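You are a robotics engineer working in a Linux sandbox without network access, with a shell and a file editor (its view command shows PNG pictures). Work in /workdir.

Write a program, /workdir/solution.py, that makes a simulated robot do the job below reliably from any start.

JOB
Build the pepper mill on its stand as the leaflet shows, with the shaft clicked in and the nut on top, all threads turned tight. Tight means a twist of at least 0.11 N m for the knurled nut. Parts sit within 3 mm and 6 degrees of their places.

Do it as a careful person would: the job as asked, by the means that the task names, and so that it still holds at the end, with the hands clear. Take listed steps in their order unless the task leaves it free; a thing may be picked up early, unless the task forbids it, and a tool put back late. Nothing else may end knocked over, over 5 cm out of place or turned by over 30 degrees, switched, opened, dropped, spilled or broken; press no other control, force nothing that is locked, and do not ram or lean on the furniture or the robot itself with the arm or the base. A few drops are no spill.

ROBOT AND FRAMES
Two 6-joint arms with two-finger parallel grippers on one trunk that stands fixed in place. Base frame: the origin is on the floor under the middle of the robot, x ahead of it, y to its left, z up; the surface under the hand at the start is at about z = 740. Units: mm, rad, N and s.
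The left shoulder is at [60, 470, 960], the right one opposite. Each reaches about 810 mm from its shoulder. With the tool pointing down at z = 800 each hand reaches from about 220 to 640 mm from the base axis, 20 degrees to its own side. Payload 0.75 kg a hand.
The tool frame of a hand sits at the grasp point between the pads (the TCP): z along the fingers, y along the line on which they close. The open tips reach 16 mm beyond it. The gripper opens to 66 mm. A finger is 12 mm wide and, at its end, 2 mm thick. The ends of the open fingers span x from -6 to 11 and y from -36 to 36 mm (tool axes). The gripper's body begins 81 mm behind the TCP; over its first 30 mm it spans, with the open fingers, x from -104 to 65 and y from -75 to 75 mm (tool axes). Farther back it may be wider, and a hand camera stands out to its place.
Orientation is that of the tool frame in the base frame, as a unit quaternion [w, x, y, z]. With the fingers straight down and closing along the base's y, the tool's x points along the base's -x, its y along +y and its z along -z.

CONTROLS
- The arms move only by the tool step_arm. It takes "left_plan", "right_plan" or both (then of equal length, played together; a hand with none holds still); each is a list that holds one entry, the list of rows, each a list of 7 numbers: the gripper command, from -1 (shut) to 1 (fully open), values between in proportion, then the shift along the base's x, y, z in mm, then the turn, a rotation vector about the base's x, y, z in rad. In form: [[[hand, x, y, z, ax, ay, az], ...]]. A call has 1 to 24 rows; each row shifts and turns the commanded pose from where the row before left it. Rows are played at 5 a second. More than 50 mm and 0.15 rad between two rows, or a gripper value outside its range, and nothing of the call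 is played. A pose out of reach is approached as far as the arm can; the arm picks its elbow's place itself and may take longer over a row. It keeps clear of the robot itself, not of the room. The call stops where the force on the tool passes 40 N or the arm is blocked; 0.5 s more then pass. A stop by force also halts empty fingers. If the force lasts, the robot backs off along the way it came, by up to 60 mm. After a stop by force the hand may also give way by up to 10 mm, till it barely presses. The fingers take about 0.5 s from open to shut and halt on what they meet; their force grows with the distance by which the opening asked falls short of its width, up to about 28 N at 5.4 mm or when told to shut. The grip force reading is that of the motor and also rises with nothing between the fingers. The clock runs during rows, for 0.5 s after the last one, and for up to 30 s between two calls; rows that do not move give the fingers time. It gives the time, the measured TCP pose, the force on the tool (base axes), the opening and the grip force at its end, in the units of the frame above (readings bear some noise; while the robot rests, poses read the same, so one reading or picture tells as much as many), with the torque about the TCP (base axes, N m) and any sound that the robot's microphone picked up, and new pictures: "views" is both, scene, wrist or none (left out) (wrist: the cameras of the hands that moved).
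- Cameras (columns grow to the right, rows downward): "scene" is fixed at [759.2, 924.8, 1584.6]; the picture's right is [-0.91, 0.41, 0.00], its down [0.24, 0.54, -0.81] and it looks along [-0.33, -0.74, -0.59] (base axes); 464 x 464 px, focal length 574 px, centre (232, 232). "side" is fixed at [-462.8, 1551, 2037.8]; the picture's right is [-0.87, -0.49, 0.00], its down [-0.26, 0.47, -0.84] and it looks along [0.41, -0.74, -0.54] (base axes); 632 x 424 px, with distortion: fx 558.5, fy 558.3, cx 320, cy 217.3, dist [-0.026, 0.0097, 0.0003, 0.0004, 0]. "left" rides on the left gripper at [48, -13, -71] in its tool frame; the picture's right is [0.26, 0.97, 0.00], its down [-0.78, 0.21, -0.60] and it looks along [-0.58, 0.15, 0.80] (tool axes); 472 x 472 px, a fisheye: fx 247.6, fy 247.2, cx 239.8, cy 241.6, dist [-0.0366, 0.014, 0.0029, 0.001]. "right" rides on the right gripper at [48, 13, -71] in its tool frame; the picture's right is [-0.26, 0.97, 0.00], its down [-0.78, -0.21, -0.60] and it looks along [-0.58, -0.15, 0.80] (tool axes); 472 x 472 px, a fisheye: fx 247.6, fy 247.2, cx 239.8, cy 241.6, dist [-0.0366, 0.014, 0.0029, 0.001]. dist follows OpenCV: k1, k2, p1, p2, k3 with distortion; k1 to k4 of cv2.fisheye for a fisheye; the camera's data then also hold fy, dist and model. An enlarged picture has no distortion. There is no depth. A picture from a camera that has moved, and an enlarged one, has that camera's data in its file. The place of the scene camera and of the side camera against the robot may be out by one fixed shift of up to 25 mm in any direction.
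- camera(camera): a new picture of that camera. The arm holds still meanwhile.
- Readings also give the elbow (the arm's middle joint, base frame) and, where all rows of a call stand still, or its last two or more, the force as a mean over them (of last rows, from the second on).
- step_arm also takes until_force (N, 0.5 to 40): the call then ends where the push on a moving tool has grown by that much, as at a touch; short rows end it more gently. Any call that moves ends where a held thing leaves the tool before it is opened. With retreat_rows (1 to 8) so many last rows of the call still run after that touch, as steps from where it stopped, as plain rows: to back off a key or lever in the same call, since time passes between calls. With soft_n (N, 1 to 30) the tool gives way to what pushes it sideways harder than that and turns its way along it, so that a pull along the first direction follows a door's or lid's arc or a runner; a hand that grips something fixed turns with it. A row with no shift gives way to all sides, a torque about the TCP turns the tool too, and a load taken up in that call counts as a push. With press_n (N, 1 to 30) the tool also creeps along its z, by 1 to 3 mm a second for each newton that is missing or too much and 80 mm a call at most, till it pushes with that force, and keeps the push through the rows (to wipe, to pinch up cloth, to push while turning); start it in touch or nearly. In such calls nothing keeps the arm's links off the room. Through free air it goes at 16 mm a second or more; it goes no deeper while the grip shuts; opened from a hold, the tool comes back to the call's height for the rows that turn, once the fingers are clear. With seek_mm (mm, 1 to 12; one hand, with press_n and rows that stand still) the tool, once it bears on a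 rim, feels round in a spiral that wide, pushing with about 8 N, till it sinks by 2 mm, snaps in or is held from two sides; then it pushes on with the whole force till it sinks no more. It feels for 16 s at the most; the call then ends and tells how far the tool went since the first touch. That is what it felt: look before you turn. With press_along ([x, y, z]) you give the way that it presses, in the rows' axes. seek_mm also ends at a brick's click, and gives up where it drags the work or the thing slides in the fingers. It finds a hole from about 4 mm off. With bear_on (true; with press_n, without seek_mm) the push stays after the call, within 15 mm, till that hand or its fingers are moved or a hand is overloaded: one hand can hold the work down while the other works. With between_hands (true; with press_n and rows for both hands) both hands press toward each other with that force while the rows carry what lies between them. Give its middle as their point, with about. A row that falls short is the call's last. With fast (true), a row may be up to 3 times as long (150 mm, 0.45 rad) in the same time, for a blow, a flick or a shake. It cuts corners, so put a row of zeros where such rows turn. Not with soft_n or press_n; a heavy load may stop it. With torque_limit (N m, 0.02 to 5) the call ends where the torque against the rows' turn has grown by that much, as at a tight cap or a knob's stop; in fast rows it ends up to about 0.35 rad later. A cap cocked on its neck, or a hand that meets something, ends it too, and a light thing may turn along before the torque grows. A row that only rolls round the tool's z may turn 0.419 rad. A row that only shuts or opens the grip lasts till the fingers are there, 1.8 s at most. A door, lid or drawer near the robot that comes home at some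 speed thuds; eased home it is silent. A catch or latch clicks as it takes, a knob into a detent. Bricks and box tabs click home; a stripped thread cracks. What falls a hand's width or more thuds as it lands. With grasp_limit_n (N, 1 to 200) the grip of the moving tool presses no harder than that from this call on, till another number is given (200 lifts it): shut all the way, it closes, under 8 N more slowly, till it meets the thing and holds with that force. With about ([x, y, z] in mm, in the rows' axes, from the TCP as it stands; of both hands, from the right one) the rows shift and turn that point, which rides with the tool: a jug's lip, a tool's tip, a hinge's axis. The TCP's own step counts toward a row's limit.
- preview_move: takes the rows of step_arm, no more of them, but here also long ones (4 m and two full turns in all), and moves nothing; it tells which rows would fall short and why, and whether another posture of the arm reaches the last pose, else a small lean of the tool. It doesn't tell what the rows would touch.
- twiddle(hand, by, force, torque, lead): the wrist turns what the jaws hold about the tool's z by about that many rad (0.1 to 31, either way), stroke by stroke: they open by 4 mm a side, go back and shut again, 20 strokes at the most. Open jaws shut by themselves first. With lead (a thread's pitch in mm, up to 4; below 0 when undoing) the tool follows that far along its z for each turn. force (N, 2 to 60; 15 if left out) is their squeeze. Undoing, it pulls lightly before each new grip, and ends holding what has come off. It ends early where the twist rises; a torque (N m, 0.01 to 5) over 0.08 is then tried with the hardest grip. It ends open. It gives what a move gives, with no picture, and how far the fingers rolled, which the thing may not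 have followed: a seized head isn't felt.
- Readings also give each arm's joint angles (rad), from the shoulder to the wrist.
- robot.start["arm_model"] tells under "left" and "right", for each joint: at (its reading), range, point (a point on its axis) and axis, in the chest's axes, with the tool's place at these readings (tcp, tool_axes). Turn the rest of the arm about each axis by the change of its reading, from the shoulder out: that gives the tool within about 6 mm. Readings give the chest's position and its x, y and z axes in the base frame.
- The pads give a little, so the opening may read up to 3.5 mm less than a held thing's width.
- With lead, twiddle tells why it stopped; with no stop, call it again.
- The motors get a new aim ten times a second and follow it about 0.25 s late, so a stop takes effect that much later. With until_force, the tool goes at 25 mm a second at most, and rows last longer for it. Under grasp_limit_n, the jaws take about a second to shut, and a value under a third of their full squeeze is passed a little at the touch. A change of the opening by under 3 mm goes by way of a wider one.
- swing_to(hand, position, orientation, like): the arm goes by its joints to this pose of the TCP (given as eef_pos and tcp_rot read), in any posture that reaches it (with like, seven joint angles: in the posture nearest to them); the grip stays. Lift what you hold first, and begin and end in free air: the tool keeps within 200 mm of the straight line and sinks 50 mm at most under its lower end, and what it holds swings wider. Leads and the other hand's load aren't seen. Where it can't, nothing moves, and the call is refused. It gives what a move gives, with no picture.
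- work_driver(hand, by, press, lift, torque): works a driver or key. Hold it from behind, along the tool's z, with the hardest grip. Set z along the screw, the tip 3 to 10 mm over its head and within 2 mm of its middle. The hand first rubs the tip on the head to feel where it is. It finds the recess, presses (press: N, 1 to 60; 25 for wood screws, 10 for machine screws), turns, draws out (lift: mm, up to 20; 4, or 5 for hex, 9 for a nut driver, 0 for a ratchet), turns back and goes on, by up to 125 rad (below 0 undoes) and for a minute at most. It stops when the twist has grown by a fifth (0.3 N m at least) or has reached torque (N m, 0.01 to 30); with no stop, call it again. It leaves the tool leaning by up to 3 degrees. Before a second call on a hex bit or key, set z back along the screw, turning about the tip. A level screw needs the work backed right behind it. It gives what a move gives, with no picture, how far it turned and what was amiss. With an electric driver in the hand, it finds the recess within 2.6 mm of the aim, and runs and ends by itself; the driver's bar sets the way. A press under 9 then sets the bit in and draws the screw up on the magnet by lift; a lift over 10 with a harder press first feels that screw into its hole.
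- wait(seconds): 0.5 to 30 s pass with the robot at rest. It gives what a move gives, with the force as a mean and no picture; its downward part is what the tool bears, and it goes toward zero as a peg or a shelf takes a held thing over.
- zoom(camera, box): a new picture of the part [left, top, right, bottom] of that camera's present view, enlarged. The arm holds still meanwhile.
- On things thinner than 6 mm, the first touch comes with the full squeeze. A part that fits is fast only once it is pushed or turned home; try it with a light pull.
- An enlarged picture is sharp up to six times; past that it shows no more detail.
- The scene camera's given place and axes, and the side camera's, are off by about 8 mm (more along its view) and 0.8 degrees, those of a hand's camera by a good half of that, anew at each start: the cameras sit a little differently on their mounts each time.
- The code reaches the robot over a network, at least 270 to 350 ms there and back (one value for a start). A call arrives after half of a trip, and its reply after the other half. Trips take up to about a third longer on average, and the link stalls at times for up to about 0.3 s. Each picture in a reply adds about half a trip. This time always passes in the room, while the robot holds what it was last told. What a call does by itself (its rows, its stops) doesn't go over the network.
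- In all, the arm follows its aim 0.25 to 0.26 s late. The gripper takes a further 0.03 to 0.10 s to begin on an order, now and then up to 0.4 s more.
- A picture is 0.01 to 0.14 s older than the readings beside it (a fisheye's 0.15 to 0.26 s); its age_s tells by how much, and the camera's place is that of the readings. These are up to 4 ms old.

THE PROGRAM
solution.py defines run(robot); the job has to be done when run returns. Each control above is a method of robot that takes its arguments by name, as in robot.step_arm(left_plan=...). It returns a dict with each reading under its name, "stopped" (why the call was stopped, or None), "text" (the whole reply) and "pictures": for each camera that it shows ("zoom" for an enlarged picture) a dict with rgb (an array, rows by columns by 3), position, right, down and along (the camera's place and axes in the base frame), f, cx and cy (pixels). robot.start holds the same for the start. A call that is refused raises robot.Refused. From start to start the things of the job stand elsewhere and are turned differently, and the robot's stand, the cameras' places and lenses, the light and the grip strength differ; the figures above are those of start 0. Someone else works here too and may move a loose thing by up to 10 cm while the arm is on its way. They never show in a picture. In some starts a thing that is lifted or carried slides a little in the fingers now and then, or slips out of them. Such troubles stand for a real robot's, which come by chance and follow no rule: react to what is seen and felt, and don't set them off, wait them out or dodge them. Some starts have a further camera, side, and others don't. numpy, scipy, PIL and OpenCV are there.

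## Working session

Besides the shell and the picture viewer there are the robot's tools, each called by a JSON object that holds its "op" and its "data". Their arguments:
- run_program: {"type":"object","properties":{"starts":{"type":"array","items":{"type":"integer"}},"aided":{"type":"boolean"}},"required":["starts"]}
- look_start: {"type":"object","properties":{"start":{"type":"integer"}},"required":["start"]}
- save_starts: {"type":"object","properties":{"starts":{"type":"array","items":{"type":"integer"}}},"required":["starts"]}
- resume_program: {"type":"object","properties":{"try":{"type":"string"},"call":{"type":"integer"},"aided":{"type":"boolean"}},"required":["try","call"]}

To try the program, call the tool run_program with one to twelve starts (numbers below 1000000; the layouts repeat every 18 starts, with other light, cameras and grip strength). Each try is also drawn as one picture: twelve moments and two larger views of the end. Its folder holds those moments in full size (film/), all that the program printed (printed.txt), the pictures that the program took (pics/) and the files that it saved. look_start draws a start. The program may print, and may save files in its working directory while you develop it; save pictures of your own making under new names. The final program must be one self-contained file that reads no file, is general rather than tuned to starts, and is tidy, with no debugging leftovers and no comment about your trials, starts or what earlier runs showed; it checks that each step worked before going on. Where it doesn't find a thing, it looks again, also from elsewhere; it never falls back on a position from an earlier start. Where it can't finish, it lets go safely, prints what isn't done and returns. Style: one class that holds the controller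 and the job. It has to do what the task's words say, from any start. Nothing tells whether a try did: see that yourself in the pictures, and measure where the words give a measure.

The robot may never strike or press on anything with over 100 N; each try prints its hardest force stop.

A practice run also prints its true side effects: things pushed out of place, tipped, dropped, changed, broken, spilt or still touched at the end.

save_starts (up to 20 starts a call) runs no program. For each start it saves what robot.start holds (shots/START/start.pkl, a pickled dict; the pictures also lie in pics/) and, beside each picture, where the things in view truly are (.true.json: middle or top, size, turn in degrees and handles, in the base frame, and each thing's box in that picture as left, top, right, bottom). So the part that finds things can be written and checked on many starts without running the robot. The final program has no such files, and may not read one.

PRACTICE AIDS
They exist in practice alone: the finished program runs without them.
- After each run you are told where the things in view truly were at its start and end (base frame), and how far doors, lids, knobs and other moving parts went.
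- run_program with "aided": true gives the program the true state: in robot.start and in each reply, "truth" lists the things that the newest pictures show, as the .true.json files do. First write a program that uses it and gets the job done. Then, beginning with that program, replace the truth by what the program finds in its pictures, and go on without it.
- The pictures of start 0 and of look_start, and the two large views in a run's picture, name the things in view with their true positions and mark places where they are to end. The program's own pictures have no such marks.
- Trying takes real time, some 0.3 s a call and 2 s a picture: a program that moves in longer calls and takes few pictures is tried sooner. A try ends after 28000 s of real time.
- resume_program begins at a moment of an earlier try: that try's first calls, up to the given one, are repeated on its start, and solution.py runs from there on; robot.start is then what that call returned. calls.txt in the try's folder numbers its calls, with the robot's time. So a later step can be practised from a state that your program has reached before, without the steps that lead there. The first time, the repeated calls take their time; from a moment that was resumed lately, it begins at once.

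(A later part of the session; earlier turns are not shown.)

```bash
cd /workdir; cat src/e_find.py src/f_plan.py
```

```text
# ------------------------------------------------------------------ finding the parts


def middle_of(shape, frame):
    return apply(frame, [0, 0, min(shape.height / 2, 25)])


def lowest(shape, frame):
    """The height of the part's lowest point; of a long part, that of its heavy end."""
    r, z = shape.outline[shape.outline[:, 1] < 60].T
    return (frame[2, 3] + z * frame[2, 2] - r * np.hypot(*frame[2, :2])).min()


def resting_poses(name):
    """Lists of the ways in which a part may rest, its middle over the origin: the likely ones first."""
    shape = SHAPES[name]

    def ways(tilts, bearings, floors, yaws=(0,)):
        frames = []
        for tilt, bearing, floor, yaw in itertools.product(tilts, RING[::64 // bearings], floors, yaws):
            frame = spin(2, bearing) @ spin(1, np.radians(tilt)) @ spin(2, np.radians(yaw))
            frames.append(shift(*-middle_of(shape, frame)[:2], TABLE + floor - lowest(shape, frame)) @ frame)
        return frames

    if name == "stand":
        return [ways([0], 1, [0], range(0, 180, 4))]
    standing = ways([0], 1, [0, BOARD])
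    if name == "shaft":
        return [standing, ways([93, 100, 108], 64, [0]) + ways([95], 64, [BOARD]) + ways([25, 50], 32, [0])]
    if name == "spring":
        return [standing, ways([90], 32, [0, BOARD])]
    slopes = np.degrees(np.arcsin(np.minimum(BOARD / shape.radius * np.array([0.6, 0.9]), 0.7)))
    return [standing + ways(slopes, 8, [0]) + ways([180], 1, [0, BOARD]),
            ways([90], 16, [0, BOARD]) + ways(180 - slopes, 8, [0])]


def at_rest(shape, frame):
    """The misfit of a part against the table or the board under it."""
    low = lowest(shape, frame) - TABLE
    return (low - BOARD * (low > BOARD / 2)) / 2.5


def level_at(height):
    """The prior for a thing that lies flat at this height."""
    return lambda frame: np.r_[(frame[2, 3] - height) / 1.5, frame[:2, 2] / 0.002]


def near(expected, distance, angle):
    """The prior for a thing within so many mm and rad of the expected pose."""
    return lambda frame: gap(expected, frame) / np.r_[np.ones(3) * distance, np.ones(3) * angle]


def best_views(views, spot, count):
    """The views that show this spot most sharply."""
    around = spot + revolved(25, 0, RING[::16])
    views = [view for view in views if in_sight(view, around).sum() >= 3]
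    return sorted(views, key=lambda view: pixel_size(view, spot))[:count]


def locate(name, spot, views, frames, within, coarse=1.4):
    """The best fit of a part near the spot, starting from these poses. Gives its score and its frame."""
    shape = SHAPES[name]
    steps = np.arange(-within, within + 0.1, coarse)
    shifts = np.array([(x, y, 0) for x in steps for y in steps if np.hypot(x, y) <= within + 0.1])
    small = [shrunk(view, spot, coarse) for view in views]
    guesses = []
    for frame in frames:
        frame = shift(spot[0], spot[1]) @ frame
        scores = sweep(shape, frame, small, shifts)
        guesses.append((scores.max(), shift(*shifts[scores.argmax()]) @ frame))
    results = []
    for _, frame in sorted(guesses, key=lambda guess: -guess[0])[:3]:
        frame, _ = fit(shape, frame, views, lambda f: at_rest(shape, f), (1.8, 1.4, 1.0, 0.7, 0.5))
        results.append((sweep(shape, frame, views, np.zeros((1, 3)))[0], frame))
    return max(results, key=lambda result: result[0])


def evidence(shape, frame, views):
    """How much of the shape's edges the views show, each allowed a small error of its aim."""
    total = 0.0
    for view in views:
        view = shrunk(view, frame[:3, 3], 0.25)
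        steps = np.arange(-2, 3) * max(pixel_size(view, frame[:3, 3]), 0.25)
        nearby = np.array([(x, y, 0) for x in steps for y in steps]) @ view["frame"][:3, :3].T
        total += sweep(shape, frame, [view], nearby, 100).max()
    return total / len(views)


def best_turn(shape, frame, views, prior):
    """Finds how a part with a square hole or rod is turned about its axis."""
    frames = [frame @ spin(2, yaw) for yaw in np.radians(np.arange(-45, 45, 7.5))]
    frames.sort(key=lambda frame: -evidence(shape, frame, views))
    frames = [fit(shape, frame, views, prior, (0.7, 0.5, 0.4, 0.3, 0.3))[0] for frame in frames[:3]]
    return max(frames, key=lambda frame: evidence(shape, frame, views))


def ball(across, up, step):
    """Shifts on a grid, so far across and so far up and down."""
    steps = np.arange(-int(across / step), int(across / step) + 1) * step
    return np.array([(x, y, z) for x in steps for y in steps for z in np.linspace(-up, up, int(up / step * 1.3) + 1)
                     if np.hypot(x, y) <= across])


def search(shape, frames, views, shifts, size, prior, count):
    """Sweeps each pose over the views at so many mm a pixel and fits the best: (evidence, pose), best first."""
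    small = [shrunk(view, middle_of(shape, frames[0]), size) for view in views]
    finer = [shrunk(view, middle_of(shape, frames[0]), size / 2) for view in views]
    guesses = []
    for frame in frames:
        scores = sweep(shape, frame, small, shifts, 150)
        guesses.append((scores.max(), shift(*shifts[scores.argmax()]) @ frame))
    fits = [fit(shape, frame, finer, prior, np.array([2, 1.5, 1.1, 0.8, 0.6, 0.5]) * size)[0]
            for _, frame in sorted(guesses, key=lambda guess: -guess[0])[:count]]
    return sorted(((evidence(shape, frame, views), frame) for frame in fits), key=lambda result: -result[0])


def refit(shape, frames, views, prior, across, up, slack=0.0004):
    """The best fit near these poses, of which the first is the expected one: its evidence and its pose."""
    size = float(np.clip(shape.radius / 40, 0.25, 0.5))
    small = [shrunk(view, apply(frames[0], shape.outline[:, 1].max() * UP), size) for view in views]
    shifts, starts = ball(across, up, 1.6 * size), []
    for frame in frames:
        scores = sweep(shape, frame, small, shifts, 100)
        for _ in range(4):
            best = scores.argmax()
            starts.append((scores[best], shift(*shifts[best]) @ frame))
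            scores[np.linalg.norm((shifts - shifts[best]) * [1, 1, 0.5], axis=1) < 1.5] = -1
    starts = frames[:1] + [frame for _, frame in sorted(starts, key=lambda start: -start[0])[:4]]
    fits = [fit(shape, frame, views, prior, np.array([3, 2.4, 1.8, 1.3, 1, 0.8, 0.7]) * size, slack)[0] for frame in starts]
    results = [(evidence(shape, frame, views), frame) for frame in fits]
    return max(results, key=lambda result: result[0] - 0.003 * (prior(result[1]) ** 2).sum())


def tipped(shape, frame, angles):
    """The pose, and the same tipped to all sides about the part's middle."""
    middle = shift(z=min(shape.height / 2, 25))
    return [frame] + [frame @ middle @ pose(turn=revolved(np.radians(angle), 0, bearing)) @ inverse(middle)
                      for angle in angles for bearing in RING[::8]]


def measure(name, guess, views, within=14.0):
    """The pose of a resting part from close views; it lies within so many mm of the guess."""
    shape, spot = SHAPES[name], middle_of(SHAPES[name], guess)
    size = float(np.clip(shape.radius / 16, 0.6, 0.9))
    frames = [guess] + [shift(*spot[:2]) @ frame for frame in sum(resting_poses(name), [])]

    def prior(frame):
        return at_rest(shape, frame)

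    results, plain = [], views
    if name == "spring":
        views = [metal_in(view, spot) for view in views]
    for attitude in range(3):
        group = [frame for frame in frames if round(lean_of(frame) / 90) == attitude]
        if group:
            _, frame = search(shape, group, views, ball(within, 4, 1.4 * size), size, prior, 6)[0]
            score, frame = search(shape, tipped(shape, frame, (6, 12)), views, ball(4, 4, size), 0.8 * size, prior, 3)[0]
            results.append((score * (1 if lean_of(frame) < 60 else 0.85), frame))
    frame = max(results, key=lambda result: result[0])[1]
    square_lean = 90 * round(lean_of(frame) / 90)
    squarely = abs(lean_of(frame) - square_lean) < (20 if name == "spring" else 2 if name == "shaft" else 5)

    def final_prior(f):
        return np.r_[prior(f), squarely * (f[2:3, 2] if square_lean == 90 else f[:2, 2]) / 0.004]

    frame, _ = fit(shape, frame, views if square_lean == 90 else plain, final_prior, (0.8, 0.6, 0.5, 0.4, 0.3, 0.3))
    return best_turn(shape, frame, views, final_prior) if name in KEYED else frame


def tones(view, pixels):
    """Brightness, redness and blueness of pixels, against those of the table."""
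    tone = np.log(sample(view["rgb"], pixels) + 8.0) - view["wood"]
    return np.stack([tone[..., 1], tone[..., 0] - tone[..., 1], tone[..., 2] - tone[..., 1]], -1)


def all_tones(view):
    return tones(view, np.dstack(np.indices(view["rgb"].shape[:2])[::-1]))


def greyness(view):
    """How surely each pixel shows grey metal and not wood."""
    tone = all_tones(view)
    return np.clip((tone[..., 2] - tone[..., 1] - 0.08) / 0.2, 0, 1) * np.clip(2 * tone[..., 0] + 1.8, 0, 1)


def metal_in(view, point):
    """The view as a mask of grey metal, with the gaps between a coil's turns filled in."""
    def draw(_):
        size = 2 * round(1.3 / pixel_size(view, point)) + 1
        grey = cv2.morphologyEx(greyness(view), cv2.MORPH_CLOSE, cv2.getStructuringElement(cv2.MORPH_ELLIPSE, (size, size)))
        return np.dstack([80 + 50 * grey] * 3).astype(np.uint8)

    return redrawn(view, ("metal",), draw)


def colour_of(shape, frame, views):
    """The part's usual tones in the views."""
    r, z = shape.skin[:, :2].T if len(shape.skin) else (np.array([20.0, 35.0, 50.0]), np.full(3, shape.height))
    points = apply(frame, revolved(r[:, None], z[:, None], RING[::4]).reshape(-1, 3))
    found = [np.zeros((0, 3))]
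    for view in views:
        seen = in_sight(view, points) & ~hidden_by(shape, frame, points, view["frame"][:3, 3])
        if seen.any():
            found.append(tones(view, project(view, points[seen])[None])[0])
    return np.median(np.vstack(found), axis=0) if len(found) > 1 else np.full(3, 9.0)


def table_tone(view, tint=None):
    """The logarithm of the table's colour in this view; the tint is that of the camera's other views."""
    spots = np.dstack(np.meshgrid(np.arange(300, 700, 6), np.arange(-700, 700, 6), TABLE)).reshape(-1, 3)
    pixels = project(view, spots[in_sight(view, spots)])
    if len(pixels) < 200:
        pixels = np.argwhere(free_pixels(view))[::20, ::-1]
    tone = np.log(sample(view["rgb"], pixels[None, :30000])[0] + 8.0)
    chroma = tone - tone[:, 1:2]
    tint = np.median(chroma, axis=0) if tint is None else tint
    woody = np.argsort(np.abs(chroma - tint).sum(1))[:len(tone) // 4 + 1]
    return tint + np.median(tone[woody, 1])


def colour_miss(name, tone):
    *usual, doubt = COLOURS[name]
    spread = np.array([0.2, 0.03, 0.035]) + np.abs(usual) * [0, 0.15, 0.15]
    return (((tone - usual) / (spread * doubt)) ** 2).sum(-1)


def match(name, frame, views, close):
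    """How much the views show this part in this pose: nearly 1 where it is, under a half where it is not."""
    shape = SHAPES[name]
    if not close:
        edges = np.mean([sweep(shape, frame, [view], ball(1.2, 0, 0.8)).max() for view in views[:1] + views])
    elif name == "spring" and lean_of(frame) > 45:
        edges = evidence(shape, frame, [metal_in(view, frame[:3, 3]) for view in views])
    else:
        edges = evidence(shape, frame, views)
    miss = colour_miss(name, colour_of(shape, frame, views))
    return min(edges / GOOD_SCORES[name][close], 1.1) - 0.3 * np.log(1 + miss / 4)


# ------------------------------------------------------------------ the map of the table

CELL = 2.0
CELLS = np.dstack(np.meshgrid(np.arange(170, 800, CELL), np.arange(-800, 800, CELL), TABLE + 5,
                              indexing="ij"))


def cell_of(points):
    cell = np.rint((np.asarray(points)[..., :2] - CELLS[0, 0, :2]) / CELL).astype(int)
    return np.clip(cell[..., 0], 0, CELLS.shape[0] - 1), np.clip(cell[..., 1], 0, CELLS.shape[1] - 1)


def disc(radius):
    size = 2 * int(round(radius / CELL)) + 1
    return cv2.getStructuringElement(cv2.MORPH_ELLIPSE, (size, size))


def on_map(view, image):
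    """An image of the view's size laid on the table; NaN where the view shows none of it."""
    pixels = project(view, CELLS)
    laid = sample(image.astype(np.float32), pixels)
    laid[~(in_picture(view, pixels) & (sample(free_pixels(view), pixels) > 0))] = np.nan
    return laid


def table_tones(views):
    """The tones of each cell of the table, as most of the views show them."""
    layers = np.sort([on_map(view, all_tones(view)) for view in views], axis=0)
    middle = np.maximum(np.isfinite(layers).sum(0, keepdims=True) - 1, 0) // 2
    return np.nan_to_num(np.take_along_axis(layers, middle, 0)[0], nan=3.0)


def box(frame, half_x, half_y, radius, height):
    """An obstacle: an upright prism on a rectangle that is rounded out by the radius."""
    corners = apply(frame, list(itertools.product(*[(-size, size) for size in (half_x + radius, half_y + radius)],
                                                  (0, height))))
    return SimpleNamespace(back=inverse(frame), half=(half_x, half_y), radius=radius, height=height,
                           low=corners.min(0), high=corners.max(0))


def distance_to(obstacle, points):
    local = apply(obstacle.back, points)
    x, y = (np.abs(local[..., k]) - obstacle.half[k] for k in range(2))
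    beside = np.hypot(np.maximum(x, 0), np.maximum(y, 0)) + np.minimum(np.maximum(x, y), 0) - obstacle.radius
    return np.maximum(beside, np.abs(local[..., 2] - obstacle.height / 2) - obstacle.height / 2)


def find_boards(tone, views):
    """The frames of the two boards, which are paler and yellower than the table."""
    pale = 4 * (-tone[..., 1] - tone[..., 2]) + tone[..., 0]
    woody = (np.abs(tone[..., 1:]).max(-1) < 0.25) & (tone[..., 0] > -0.4)
    pale = np.where(woody, np.clip(pale, -0.3, 1.0), 0).astype(np.float32)
    x, y = np.indices((201, 201)) * CELL - 100 * CELL
    yaws, scores, boards = np.radians(np.arange(0, 180, 2)), [], []
    for yaw in yaws:
        out = np.maximum(np.abs(x * np.cos(yaw) + y * np.sin(yaw)) - 150,
                         np.abs(y * np.cos(yaw) - x * np.sin(yaw)) - 90)
        kernel = np.where(np.abs(out) < 14, -np.sign(out), 0).astype(np.float32)
        scores.append(cv2.filter2D(pale, -1, kernel, borderType=cv2.BORDER_CONSTANT))
    scores = np.array(scores)
    for _ in range(2):
        k, i, j = np.unravel_index(scores.argmax(), scores.shape)
        scores[:, np.linalg.norm(CELLS - CELLS[i, j], axis=-1) < 200] = 0
        frame = shift(*CELLS[i, j, :2], TABLE) @ spin(2, yaws[k])
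        boards.append(fit(BOARD_EDGES, frame, views, level_at(TABLE), (6, 5, 4, 3, 2, 1.5, 1))[0])
    return boards


def board_obstacles(boards, views):
    """Boxes for the boards and for the fittings of the one that shows the block."""
    nearby = np.array([(x, y, 0) for x in range(-4, 5) for y in range(-4, 5)])

    def shows_block(top):
        block = top @ shift(*BOARD_FITTINGS[0][:2])
        return sweep(BLOCK_EDGES, block, best_views(views, block[:3, 3], 2), nearby).max()

    top = max((board @ shift(z=BOARD) @ spin(2, turn) for board in boards for turn in (0, np.pi)), key=shows_block)
    return ([box(board, 150, 90, 2, BOARD) for board in boards]
            + [box(top @ shift(x, y), half, half, 2, height) for x, y, half, height in BOARD_FITTINGS])


def table_map(views):
    """The table's cells, the boards, and the middles and heights of the large things on it."""
    tone = table_tones(views)
    wood = (np.abs(tone[..., 1:]).max(-1) < 0.14) & (tone[..., 0] > -0.7)
    broad = cv2.morphologyEx(wood.astype(np.uint8), cv2.MORPH_OPEN, disc(24))
    table = cv2.fillConvexPoly(np.zeros_like(broad), cv2.convexHull(cv2.findNonZero(broad)), 1)
    boards = board_obstacles(find_boards(tone, views), views)
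    other = (~wood | (tone[..., 0] > 0.33)) & (cv2.erode(table, disc(6), borderValue=1) > 0)
    other = (other & (np.minimum(*(distance_to(board, CELLS) for board in boards[:2])) > 1)).astype(np.uint8)
    large = cv2.morphologyEx(cv2.morphologyEx(other, cv2.MORPH_CLOSE, disc(6)), cv2.MORPH_OPEN, disc(14))
    count, labels, facts, _ = cv2.connectedComponentsWithStats(large)
    heights, middles = np.zeros(table.shape, np.float32), []
    for n in range(1, count):
        blob = labels == n
        if facts[n, cv2.CC_STAT_AREA] * CELL ** 2 > 6000:
            rise = 2.5 * CELL * ndimage.distance_transform_edt(blob) * blob[-12:].any()
            heights[blob] = np.minimum(45 + rise, 275)[blob]
            middles.append(CELLS[blob].mean(0))
    return SimpleNamespace(table=table > 0, boards=boards, heights=heights, middles=middles)


def ground_levels(ground, stand):
    """The height that the hand must stay above at each cell, apart from the parts and the boards."""
    heights = ground.heights * (distance_to(box(stand @ shift(z=-50), 70, 55, 25, 100), CELLS) > 0)
    table = cv2.dilate(ground.table.astype(np.uint8), disc(20))
    return np.where(table | (CELLS[..., 0] > 330), TABLE + cv2.dilate(heights, disc(14)), TABLE - 60)


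def likely_spots(views, ground):
    """Places on the table that edges run round or that are grey, the clearest first."""
    clearness = np.zeros(CELLS.shape[:2], np.float32)
    for view in views:
        by_x, by_y = (slope / np.float32(100) for slope in slopes_of(view))
        xx, xy, yy = [(a * b).sum(-1) * free_pixels(view) for a, b in ((by_x, by_x), (by_x, by_y), (by_y, by_y))]
        size = (view["frame"][2, 3] - TABLE - 20) / view["f"]
        y, x = np.indices((2 * int(32 / size) + 1,) * 2, np.float32) - int(32 / size)
        radius, angle = np.hypot(x, y) * size, 2 * np.arctan2(y, x)

        def mean_over(field, inner, outer, wave=1.0):
            ring = (radius >= inner) & (radius < outer)
            return cv2.filter2D(field, -1, wave * ring / ring.sum(), borderType=cv2.BORDER_CONSTANT)

        power, grey = 0.25 + xx + yy, greyness(view) * free_pixels(view)
        responses = [mean_over(grey, 0, 7) - 1.5 * mean_over(grey, 14, 22),
                     mean_over(grey, 0, 20) - 1.5 * mean_over(grey, 29, 32)]
        for inner, outer, gain in ((3, 9, 0.7), (7, 20, 1.0), (15, 30, 1.4)):
            responses.append(gain * (mean_over((xx - yy) / power, inner, outer, np.cos(angle))
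                                     + mean_over(2 * xy / power, inner, outer, np.sin(angle))))
        clearness = np.fmax(clearness, on_map(view, np.max(responses, axis=0)))
    clearness *= cv2.erode(ground.table.astype(np.uint8), disc(4)) & (ground.heights < 50)
    peaks = (clearness == cv2.dilate(clearness, disc(18))) & (clearness > 0.2)
    return CELLS[peaks][np.argsort(-clearness[peaks])][:45] + [0, 0, 10]


def sightings(name, spots, views, frames):
    """Matches of a part at those of the spots that show enough of its colour."""
    found = []
    patch = np.dstack(np.meshgrid(np.arange(-24, 25, 1.5), np.arange(-24, 25, 1.5), 0))
    for spot in spots:
        sharp = best_views(views, spot, 3)
        if sharp:
            area = (colour_miss(name, tones(sharp[0], project(sharp[0], spot + patch))) < 7).sum() * 1.5 ** 2
            if area > min(0.5 * SHAPES[name].radius ** 2, 120):
                _, frame = locate(name, spot, sharp, frames, 30 if name == "shaft" else 22)
                found.append(SimpleNamespace(name=name, frame=frame, score=match(name, frame, sharp, False)))
    return [sighting for sighting in found if sighting.score > 0.2]


def covers(name, frame, spot, margin):
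    """Whether the spot lies on this part, seen from above."""
    shape = SHAPES[name]
    reach = 52 if name == "stand" else shape.radius
    return np.linalg.norm((middle_of(shape, frame) - spot)[:2]) < reach + margin


def clash(first, second):
    """Whether two sightings are of one and the same thing."""
    return any(covers(a.name, a.frame, middle_of(SHAPES[b.name], b.frame), 4)
               for a, b in ((first, second), (second, first)))


def share_out(found):
    """One sighting for each part, no two of the same thing, so that they match best in all."""
    things, best = [], {}
    for sighting in sorted(found, key=lambda sighting: -sighting.score):
        k = next((k for k, thing in enumerate(things) if clash(thing, sighting)), len(things))
        things += [sighting] * (k == len(things))
        best.setdefault((list(SHAPES).index(sighting.name), k), sighting)
    scores = np.zeros((len(SHAPES), len(things)))
    for cell, sighting in best.items():
        scores[cell] = sighting.score ** 2
    cells = zip(*linear_sum_assignment(scores, maximize=True))
    return {best[cell].name: best[cell] for cell in cells if cell in best}


def identify(names, spots, views, found):
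    """Adds sightings of these parts to those found; unlikely poses are tried for those that match badly."""
    found = list(found)
    for stage in (0, 1):
        for name in names:
            sure = [s for s in share_out(found).values() if s.score > (0.72 if stage else 1.5 if name in (
                "spring", "nut") else 0.85)]
            if name not in [s.name for s in sure] and stage < len(resting_poses(name)):
                vacant = [spot for spot in spots if not any(covers(s.name, s.frame, spot, 3) for s in sure)]
                found += sightings(name, vacant, views, resting_poses(name)[stage])
    return found


# ------------------------------------------------------------------ grips and clearance

PAD_MIDDLE = np.array([2.5, 0.0, 6.0])
# Width where the pads take each part, the height of that place, and how far the tips may reach past it.
GRIPS = {"shaft": (ROD, 0, 0), "ring": (32, 9, 7), "spring": (12, 13, 11), "foot": (56.4, 22, 13),
         "band": (55.6, 7, 5), "waist": (48, 22, 14), "window": (53.6, 16, 12), "shoulder": (56.2, 10, 8),
         "bush": (39, 14, 5), "plate": (13.8, 9, 5), "head": (56, 18, 12), "nut": (21.8, 9, 7)}
LEANS = (0, 12, 24, 34, 40, 42, 44, 46, 54, 62, 70, 80, 90, 100, 112, 124, 136, 146, 158, 170)
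KEYED = ("shaft", "plate")
HOVER = 70.0


def opening_for(name):
    return min(2 * SHAPES[name].radius + 16, MAX_OPENING) if name != "shaft" else 30.0


def backed_off(name, tools, distance):
    """The hand on its way to a grip: above it, or behind it where the part is tall."""
    return tools @ shift(z=-distance) if name == "shaft" else shift(z=distance) @ tools


def hand_spheres(opening):
    """Rows of (x, y, z in the tool's frame, radius, doubt) that cover the hand."""
    share = np.array([0, 0.05, 0.11, 0.19, 0.3, 0.45, 0.6, 0.8, 1])[:, None, None]
    finger = FINGER[:4] * (1 - share) + FINGER[4:] * share + [0, opening / 2 + 1, 0]
    finger = np.vstack([finger.reshape(-1, 3), (finger[:, 1] + finger[:, 3]) / 2])
    rail = [(x, y, -95, 16) for x in (-12, 14) for y in np.linspace(-60, 60, 5)]
    lens = [(x, y, z, 0) for x, z in ((54, -66), (65, -81), (50, -96)) for y in np.linspace(-28, 28, 9)]
    housing = [(x, y, z, 0) for x, z in ((-104, -96), (-111, -117), (-84, -102), (-65, -109), (-72, -140))
               for y in (-22, 0, 22)]
    wrist = [(0, 0, z, 42) for z in (-135, -165, -200)]
    return np.array([(x, side * y, z, 0, 1.5 - z / 33) for x, y, z in finger for side in (1, -1)]
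                    + [(*sphere, 3.0) for sphere in rail + lens + housing + wrist])


def part_spheres(name, frame):
    """The same for a part at this pose in the tool's frame."""
    shape = SHAPES[name]
    r, z = shape.outline.T
    rims = revolved(r[r > 0.8 * shape.radius, None], z[r > 0.8 * shape.radius, None], RING[::8]).reshape(-1, 3)
    points = apply(frame, np.vstack([rims, revolved(0, np.linspace(0, shape.height, 12), 0)]))
    return np.hstack([points, np.tile([3.0, 2.0], (len(points), 1))])


def part_obstacles(name, frame):
    shape = SHAPES[name]
    if name == "stand":
        return [box(frame, 70, 55, 2, shape.height)]
    if name == "shaft":
        return [box(frame, 0, 0, 3.7, shape.height), box(frame, 0, 0, 11, 30), box(frame @ shift(z=10), 0, 0, 28, 4)]
    r, z = shape.outline.T
    return [box(frame, 0, 0, shape.radius + 2, z[r > 0.85 * shape.radius].max()),
            box(frame, 0, 0, 0.8 * shape.radius, shape.height)]


def from_body(points):
    """How far points lie from the robot's own deck, its mast and the feet of its arms."""
    x, y, z = np.moveaxis(points, -1, 0)
    deck = np.hypot(np.maximum(x - 184, 0), np.maximum(z - 848, 0))
    feet = np.hypot(np.maximum(np.hypot(x - 60, np.abs(y) - 470) - 120, 0), np.maximum(z - 990, 0))
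    return np.minimum(np.minimum(deck, feet), np.hypot(x + 50, y) - 100)


def grips_on(name):
    """The ways to hold a part, before turning about its axis: (cost, the tool's pose in the part's frame)."""
    _, height, bite = GRIPS[name]
    ways = []
    for lean in sorted({sign * lean for lean in LEANS for sign in (1, -1)}):
        along, across = np.cos(np.radians(lean)), abs(np.sin(np.radians(lean)))
        to_tip = min(10.5 / max(abs(along), 0.01), 9.5 / max(across, 0.01))
        if name == "shaft":
            places = [(z / 30 + abs(lean - 42) / 4, z) for z in range(47, 200, 14)] if 42 <= abs(lean) <= 100 else []
        else:
            places = [(6 * (1 - share), height + (to_tip - share * bite) * np.clip(1.5 * along, -1, 1))
                      for share in (1, 0.8, 0.6)]
        for cost, z in places:
            ways.append((cost + 2 * (lean < 0), shift(z=z) @ hand_turn(0, lean) @ shift(*-PAD_MIDDLE)))
    return ways


def posture_cost(q):
    """How awkward these joint angles are; infinite where the arm cannot take them."""
    with np.errstate(invalid="ignore"):
        room = np.minimum(q - JOINT_LOW, JOINT_HIGH - q)
        cost = (np.exp((0.3 - room) / 0.1).sum(-1) * 0.3 + 3 * np.exp((0.55 - q[..., 2]) / 0.15)
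                + 3 * np.exp((0.3 - np.abs(q[..., 4])) / 0.12) + 0.25 * q[..., 3] ** 2)
        return np.where(within_range(q) & (q[..., 2] > 0.42) & (np.abs(q[..., 4]) > 0.2), cost, np.inf)
```

```bash
cd /workdir; cat src/m_ctl.py src/n_plan.py
```

```text
# ------------------------------------------------------------------ the controller and the job

SAFE_HEIGHT = 1040.0
PARK = np.array([-0.04, -0.38, 1.82, 0.0, 1.7, -0.04])
TOUR = np.array([
    [-0.61, -0.14, 1.78, 0.68, 1.46, 1.59], [0.25, -0.04, 1.92, 0.82, 0.53, 2.11],
    [0.49, 0.27, 1.35, 0.52, 1.12, 2.16], [0.83, 0.31, 1.28, 0.47, 1.23, 2.12],
    [0.29, 0.16, 1.27, 0.87, 1.68, 1.66], [0.81, -0.02, 1.43, -0.11, 1.34, 0.26],
    [0.92, 0.23, 1.23, 0.08, 1.61, -0.88], [1.08, 0.38, 1.23, -0.75, 1.8, -1.29],
    [0.56, 0.19, 1.35, -0.34, 1.65, -1.44], [0.18, -0.23, 1.76, -0.2, 1.73, -1.03],
    [0.18, -0.06, 1.52, 0.04, 1.6, -0.48]])


class Trouble(Exception):
    """A step did not work."""


class PepperMill:
    """Drives both arms, looks for the parts and builds the mill."""

    def __init__(self, robot):
        self.robot = robot
        self.reading = robot.start
        self.errors = {h: np.zeros(len(ERROR_SPREAD)) for h in HANDS}
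        self.aim = {h: self.read_tool(h) for h in HANDS}
        self.drift = {h: np.zeros((2, 6)) for h in HANDS}
        self.grip = {h: 1.0 for h in HANDS}
        self.lens = {h: robot.start["pictures"][h] for h in HANDS}
        self.mount = {h: inverse(self.read_tool(h)) @ camera_frame(self.lens[h]) for h in HANDS}
        self.wood = {}
        self.ground = None
        self.table_level = TABLE
        self.places = {}
        self.built = []
        self.held = None

    # -------------------------------------------------------------- readings

    def call(self, control, **arguments):
        try:
            reply = getattr(self.robot, control)(**arguments)
        except self.robot.Refused as reason:
            raise Trouble("%s was refused: %s" % (control, reason))
        if "left_eef_pos" in reply:
            self.reading = reply
        return reply

    def joints(self, hand):
        return np.delete(self.reading[hand + "_joint angles"], 2)

    def read_tool(self, hand):
        turn = Rotation.from_quat(np.roll(self.reading[hand + "_tcp_rot"], -1))
        return pose(self.reading[hand + "_eef_pos"], turn.as_rotvec())

    def opening(self, hand):
        return self.reading[hand + "_opening"]

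    def tool_at(self, hand, q):
        """Where the fingers truly are when the joints read q."""
        return forward(hand, true_joints(hand, q, self.errors[hand]))

    def tool(self, hand):
        q = self.joints(hand)
        return self.tool_at(hand, q) @ inverse(forward(hand, q)) @ self.read_tool(hand)

    def joints_for(self, hand, tool, flip=None):
        """The joint readings at which the fingers truly are at these poses."""
        flip = flip or (1 if self.joints(hand)[4] > 0 else -1)
        true = solve_joints(hand, tool, flip)
        return 2 * true - true_joints(hand, true, self.errors[hand])

    # -------------------------------------------------------------- moving

    def play(self, hand, aims, **options):
        """Commands these poses, one a row. Gives why the arm stopped short, if it did."""
        rows = []
        for aim in aims:
            step = gap(self.aim[hand], aim)
            count = int(max(np.linalg.norm(step[:3]) / 48, np.linalg.norm(step[3:]) / 0.145)) + 1
            rows += [[self.grip[hand], *(step / count).tolist()]] * count
            self.aim[hand] = aim
        for first in range(0, len(rows), 24):
            reply = self.call("step_arm", **{hand + "_plan": [rows[first:first + 24]]}, **options)
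            if reply["stopped"] or "out of reach" in reply["text"]:
                self.aim[hand] = self.read_tool(hand)
                return reply["stopped"] or "out of reach"
        return None

    def follow(self, hand, tools, free=True):
        """Leads the fingers through these poses, making up for each joint's sag and friction."""
        here = self.joints_for(hand, self.tool(hand))
        path = self.joints_for(hand, np.asarray(tools))
        if not np.isfinite(path).all():
            raise Trouble("a pose is out of reach")
        read = solve_joints(hand, self.read_tool(hand), np.sign(here[4]))
        path = read + wrap(np.vstack([here, path]) - here)
        way = np.clip(np.diff(path, axis=0) / 0.0008, -1, 1)
        way = np.vstack([way[:1], way])
        middle, half = dead_band(hand, path)
        drift = self.drift[hand]
        command = path - middle + way * half - (drift[0] * (1 - way) + drift[1] * (1 + way)) / 2
        stopped = self.play(hand, forward(hand, command[0 if len(tools) > 1 else 1:]))
        if free and not stopped:
            miss = wrap(self.joints_for(hand, self.tool(hand)) - here - (path[-1] - read))
            drift += 0.6 * np.clip(miss, -0.015, 0.015) * np.maximum([-way[-1], way[-1]], 0)
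        return stopped

    def line(self, hand, goal, stride=14.0, free=True):
        start = self.tool(hand)
        step = gap(start, goal)
        count = int(max(np.linalg.norm(step[:3]), 150 * np.linalg.norm(step[3:])) / stride) + 1
        return self.follow(hand, between(start, goal, count), free)

    def settle(self, hand, goal, within=0.8, point=(0, 0, 0), tries=7):
        """Closes in on the goal till the point (in the tool's frame) is within so many mm."""
        for _ in range(tries):
            tool = self.tool(hand)
            miss = (apply(goal, point) - apply(tool, point)) * [1, 1, 0.6]
            if np.linalg.norm(miss) < within and np.linalg.norm(gap(tool, goal)[3:]) < 0.012:
                return True
            if self.line(hand, goal):
                break
        return False

    def swing(self, hand, q):
        """Goes straight by the joints to these readings."""
        start = self.joints(hand)
        count = int(np.abs((q - start) * [1.6, 1.6, 1.2, 0.7, 0.8, 0.4]).max()) + 1
        for leg in np.linspace(start, q, count + 1)[1:]:
            middle, half = dead_band(hand, leg)
            leg = leg - middle + half * np.clip((q - start) / 0.03, -1, 1)
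            aim = forward(hand, leg)
            reply = self.call("swing_to", hand=hand, position=aim[:3, 3].tolist(),
                              orientation=np.roll(Rotation.from_matrix(aim[:3, :3]).as_quat(), 1).tolist(),
                              like=np.insert(leg, 2, 0).tolist())
            self.aim[hand] = self.read_tool(hand) if reply["stopped"] else aim
            if reply["stopped"]:
                return reply["stopped"]
        self.drift[hand] *= 0.5
        return None

    def set_jaws(self, hand, opening, **options):
        self.grip[hand] = float(np.clip(2 * opening / MAX_OPENING - 1, -1, 1))
        self.play(hand, [self.aim[hand]] * 2, **options)
        return self.opening(hand)

    # -------------------------------------------------------------- looking

    def register(self, view):
        """Gives a view the true place of its camera and of its hand."""
        hand, q = view["hand"], view["q"]
        view["frame"] = true_camera(view, self.errors[hand])
        view["tool"] = view["frame"] @ inverse(self.eye(hand))
        view["wood"] = self.wood.get(hand)
        return view

    def eye(self, hand):
        """The camera's pose in the frame of the fingers."""
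        return nudged(self.mount[hand], self.errors[hand][11:])

    def look(self, hand, points=None, margin=0.0):
        """A picture from this hand; enlarged to these points and so many mm round them, if given."""
        if points is None:
            view = dict(self.call("camera", camera=hand)["pictures"][hand])
        else:
            lens = dict(self.lens[hand], frame=self.tool(hand) @ self.eye(hand))
            points = np.reshape(points, (-1, 3))
            around = (points[:, None] + margin * np.vstack([np.eye(3), -np.eye(3)])).reshape(-1, 3)
            pixels = project(lens, around)
            size = lens["rgb"].shape[0]
            half = np.clip(np.ptp(pixels, axis=0).max() / 2, 36, 150)
            middle = np.clip((pixels.min(0) + pixels.max(0)) / 2, half, size - half)
            box = [int(round(v)) for v in (*(middle - half), *(middle + half))]
            view = dict(self.call("zoom", camera=hand, box=box)["pictures"]["zoom"])
        view.update(hand=hand, q=self.joints(hand), read=camera_frame(view), opening=self.opening(hand))
        return self.register(view)

    def look_down(self, spot, margin, hands=HANDS):
        """An enlarged picture of the table round the spot, from a safe height."""
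        target = np.array([spot[0], spot[1], TABLE + 10])
        rim = target + revolved(margin, 0, RING[::8])
        options = []
        for hand in hands:
            inward = unit((shoulder_of(hand) - target) * [1, 1, 0])
            for heading, lean, back in itertools.product(RING[::4], (8, 20, 32), (0, 60, 120, 180, 240)):
                tool = hand_turn(heading, lean)
                tool[:3, 3] = target + back * inward - apply(tool, self.eye(hand)[:3, 3])
                tool[2, 3] = SAFE_HEIGHT
                q = self.joints_for(hand, tool, 1)
                if within_range(q) and q[4] > 0.4:
                    view = dict(self.lens[hand], tool=tool, frame=tool @ self.eye(hand), opening=self.opening(hand))
                    travel = np.abs(q - self.joints(hand)).sum()
                    options.append((back / 40 + 0.3 * travel - 20 * in_sight(view, rim).mean(), hand, q))
        if not options:
            raise Trouble("no view of the table at %.0f, %.0f" % tuple(spot[:2]))
        _, hand, q = min(options, key=lambda option: option[0])
        self.park(OTHER[hand])
        self.swing(hand, q)
        return self.look(hand, rim)

    def park(self, hand):
        if np.abs(self.joints(hand) - PARK).max() > 0.1:
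            self.swing(hand, PARK)

    def calibrate(self):
        """Finds both arms' joint errors from pictures of the table taken in many postures."""
        views = []
        for hand in HANDS:
            self.play(hand, [shift(z=max(0, SAFE_HEIGHT + 20 - self.aim[hand][2, 3])) @ self.aim[hand]])
            self.park(hand)
        for hand in HANDS:
            for q in TOUR:
                self.swing(hand, q)
                views.append(self.look(hand))
            self.park(hand)
        for view in views:
            view["free"] = free_pixels(view)
        self.errors, _, _, counts = adjust_arms(views, feature_tracks(views))
        for hand in HANDS:
            self.wood[hand] = np.median([table_tone(self.register(v)) for v in views if v["hand"] == hand], axis=0)
        return [self.register(view) for view in views]

    # -------------------------------------------------------------- planning

    def clearance(self, hand, q, spheres, ignored=()):
        """How far the arm keeps from all things in each posture, in units of its doubt."""
        _, fore, wrist, tool = links(hand, true_joints(hand, q, self.errors[hand]))
        share = np.linspace(0, 1, 6)[:, None]
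        points = np.concatenate([apply(tool, spheres[:, :3]),
                                 fore[:, None, :3, 3] * share + wrist[:, None, :3, 3] * (1 - share)], 1)
        radius, doubt = np.vstack([spheres[:, 3:], [[40, 4]] * len(share)]).T
        body = (from_body(apply(forward(hand, q), spheres[:, :3])) - 1.35 * spheres[:, 3]).min(1) / 4
        return np.minimum(((self.distance(points, ignored) - radius) / doubt).min(1), body)

    def distance(self, points, ignored=()):
        """How far each point lies from the nearest thing, up to 90 mm."""
        flat = points.reshape(-1, 3)
        nearest = np.minimum(flat[:, 2] - self.ground.levels[cell_of(flat)] - (self.table_level - TABLE), 90)
        x, y, z = flat.T.copy()
        obstacles = [(board, self.table_level - TABLE) for board in self.ground.boards]
        obstacles += [(obstacle, 0) for name, frame in self.places.items() if name not in ignored
                      for obstacle in part_obstacles(name, frame)]
        for obstacle, rise in obstacles:
            low, high = obstacle.low - 90, obstacle.high + 90
            close = np.flatnonzero((z < high[2]) & (y > low[1]) & (y < high[1]) & (x > low[0]) & (x < high[0]))
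            nearest[close] = np.minimum(nearest[close], distance_to(obstacle, flat[close] - rise * UP))
        return nearest.reshape(points.shape[:-1])

    def costs(self, hand, path, opening, ignored=()):
        """How awkward or tight each of many ways is; the first axis of path runs along the ways."""
        q = self.joints_for(hand, np.array(path), 1)
        cost = posture_cost(q).max(0) + np.nan_to_num(np.abs(np.diff(q, axis=0)) ** 2).sum((0, -1))
        spheres, room = hand_spheres(opening), np.full(cost.shape, 30.0)
        for postures in q[np.argsort([tools[..., 2, 3].mean() for tools in path])]:
            free = (cost < 20) & (room > 0.5)
            if free.any():
                room[free] = np.minimum(room[free], self.clearance(hand, postures[free], spheres, ignored))
        return np.where((cost < 20) & (room > 0.5), cost + 6 / np.maximum(room, 0.5), np.inf)

    def pick_costs(self, hand, name, tools):
        path = [backed_off(name, tools, distance) for distance in (0, 25, HOVER)]
        return self.costs(hand, path, opening_for(name), [name])

    def put_costs(self, hand, name, tools, rise):
        """The same for lowering a part by rise to these poses of the hand and leaving it there."""
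        path = [tools @ shift(z=-45)] + [shift(z=z) @ tools for z in (0, rise / 2, rise)]
        return self.costs(hand, path, GRIPS[name][0] + 8, [name])

    def plan_carry(self, name, source, targets, rise, hands=HANDS):
        """The best way to carry a part to one of the targets: its cost, the hand and its pose on the part."""
        way_costs, ways = (np.array(column) for column in zip(*grips_on(name)))
        grips = spin(2, RING[::16 if name == "shaft" else 2])[:, None] @ ways
        if name == "spring":
            grips = np.vstack([grips, shift(z=SHAPES[name].height) @ spin(0, np.pi) @ grips])
        plans = []
        for hand in hands:
            put = self.put_costs(hand, name, targets[:, None, None] @ (grips if name in KEYED else grips[:1]), rise)
            total = np.broadcast_to(way_costs + put.min(0), grips.shape[:2]).copy()
            usable = np.isfinite(total)
            if usable.any():
                total[usable] += self.pick_costs(hand, name, source @ grips[usable])
            best = np.unravel_index(total.argmin(), total.shape)
            plans.append(SimpleNamespace(cost=total[best], hand=hand, grip=grips[best], upright=np.eye(4) if name in KEYED
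                                         else grips[best] @ inverse(ways[best[1]])))
        return min(plans, key=lambda plan: plan.cost)

    def travel(self, hand, goal):
        """Takes the hand to the goal through free air, no higher than it has to go."""
        spheres, ignored = hand_spheres(self.opening(hand)), []
        if self.held and self.held.hand == hand:
            spheres, ignored = np.vstack([spheres, part_spheres(self.held.name, self.held.frame)]), [self.held.name]
        ends = np.array([self.tool(hand), goal])
        first, last = self.joints(hand), self.joints_for(hand, goal, 1)
        if not within_range(last, 0.03):
            raise Trouble("a pose is out of reach")
        stops = [[], []]
        for options, end in zip(stops, ends):
            inward = unit((shoulder_of(hand) - end[:3, 3]) * [1, 1, 0])
            for rise, back in itertools.product((40, 90, 150, 220, 290), (0, 70, 140)):
                q = self.joints_for(hand, shift(*(rise * UP + back * inward)) @ end, 1)
                if within_range(q) and end[2, 3] + rise < SAFE_HEIGHT + 110:
                    options.append((rise + back, [q]))
            options.append((0, []))
        routes = sorted(((a + b + 60 * len(up + down), [first] + up + down + [last])
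                         for (a, up), (b, down) in itertools.product(*stops)), key=lambda route: route[0])
        at_ends = np.minimum(0.75 * self.clearance(hand, np.array([first, last]), spheres, ignored), 8)
        known = {}

        def margin(a, b):
            if (id(a), id(b)) not in known:
                path = np.linspace(a, b, int(np.abs(a - b).max() / 0.03) + 4)
                places = forward(hand, path)[:, :3, 3]
                away = [np.linalg.norm(places - end, axis=1) for end in forward(hand, [first, last])[:, :3, 3]]
                needed = np.minimum(np.minimum(at_ends[0] + away[0] / 15, at_ends[1] + away[1] / 15), 8)
                known[id(a), id(b)] = (self.clearance(hand, path, spheres, ignored) - needed).min()
            return known[id(a), id(b)]

        route = next((r for _, r in routes if all(margin(a, b) > 0 for a, b in itertools.pairwise(r))), None)
        route = route or max((r for _, r in routes), key=lambda r: min(margin(*leg) for leg in itertools.pairwise(r)))
        for q in route[1:]:
            if self.swing(hand, q):
                raise Trouble("the arm was stopped on its way")

    def take_turn(self, hand):
        """Gets the other arm out of this one's way."""
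        other = OTHER[hand]
        if np.abs(self.joints(other) - PARK).max() > 0.1:
            self.travel(other, self.tool_at(other, PARK))
```

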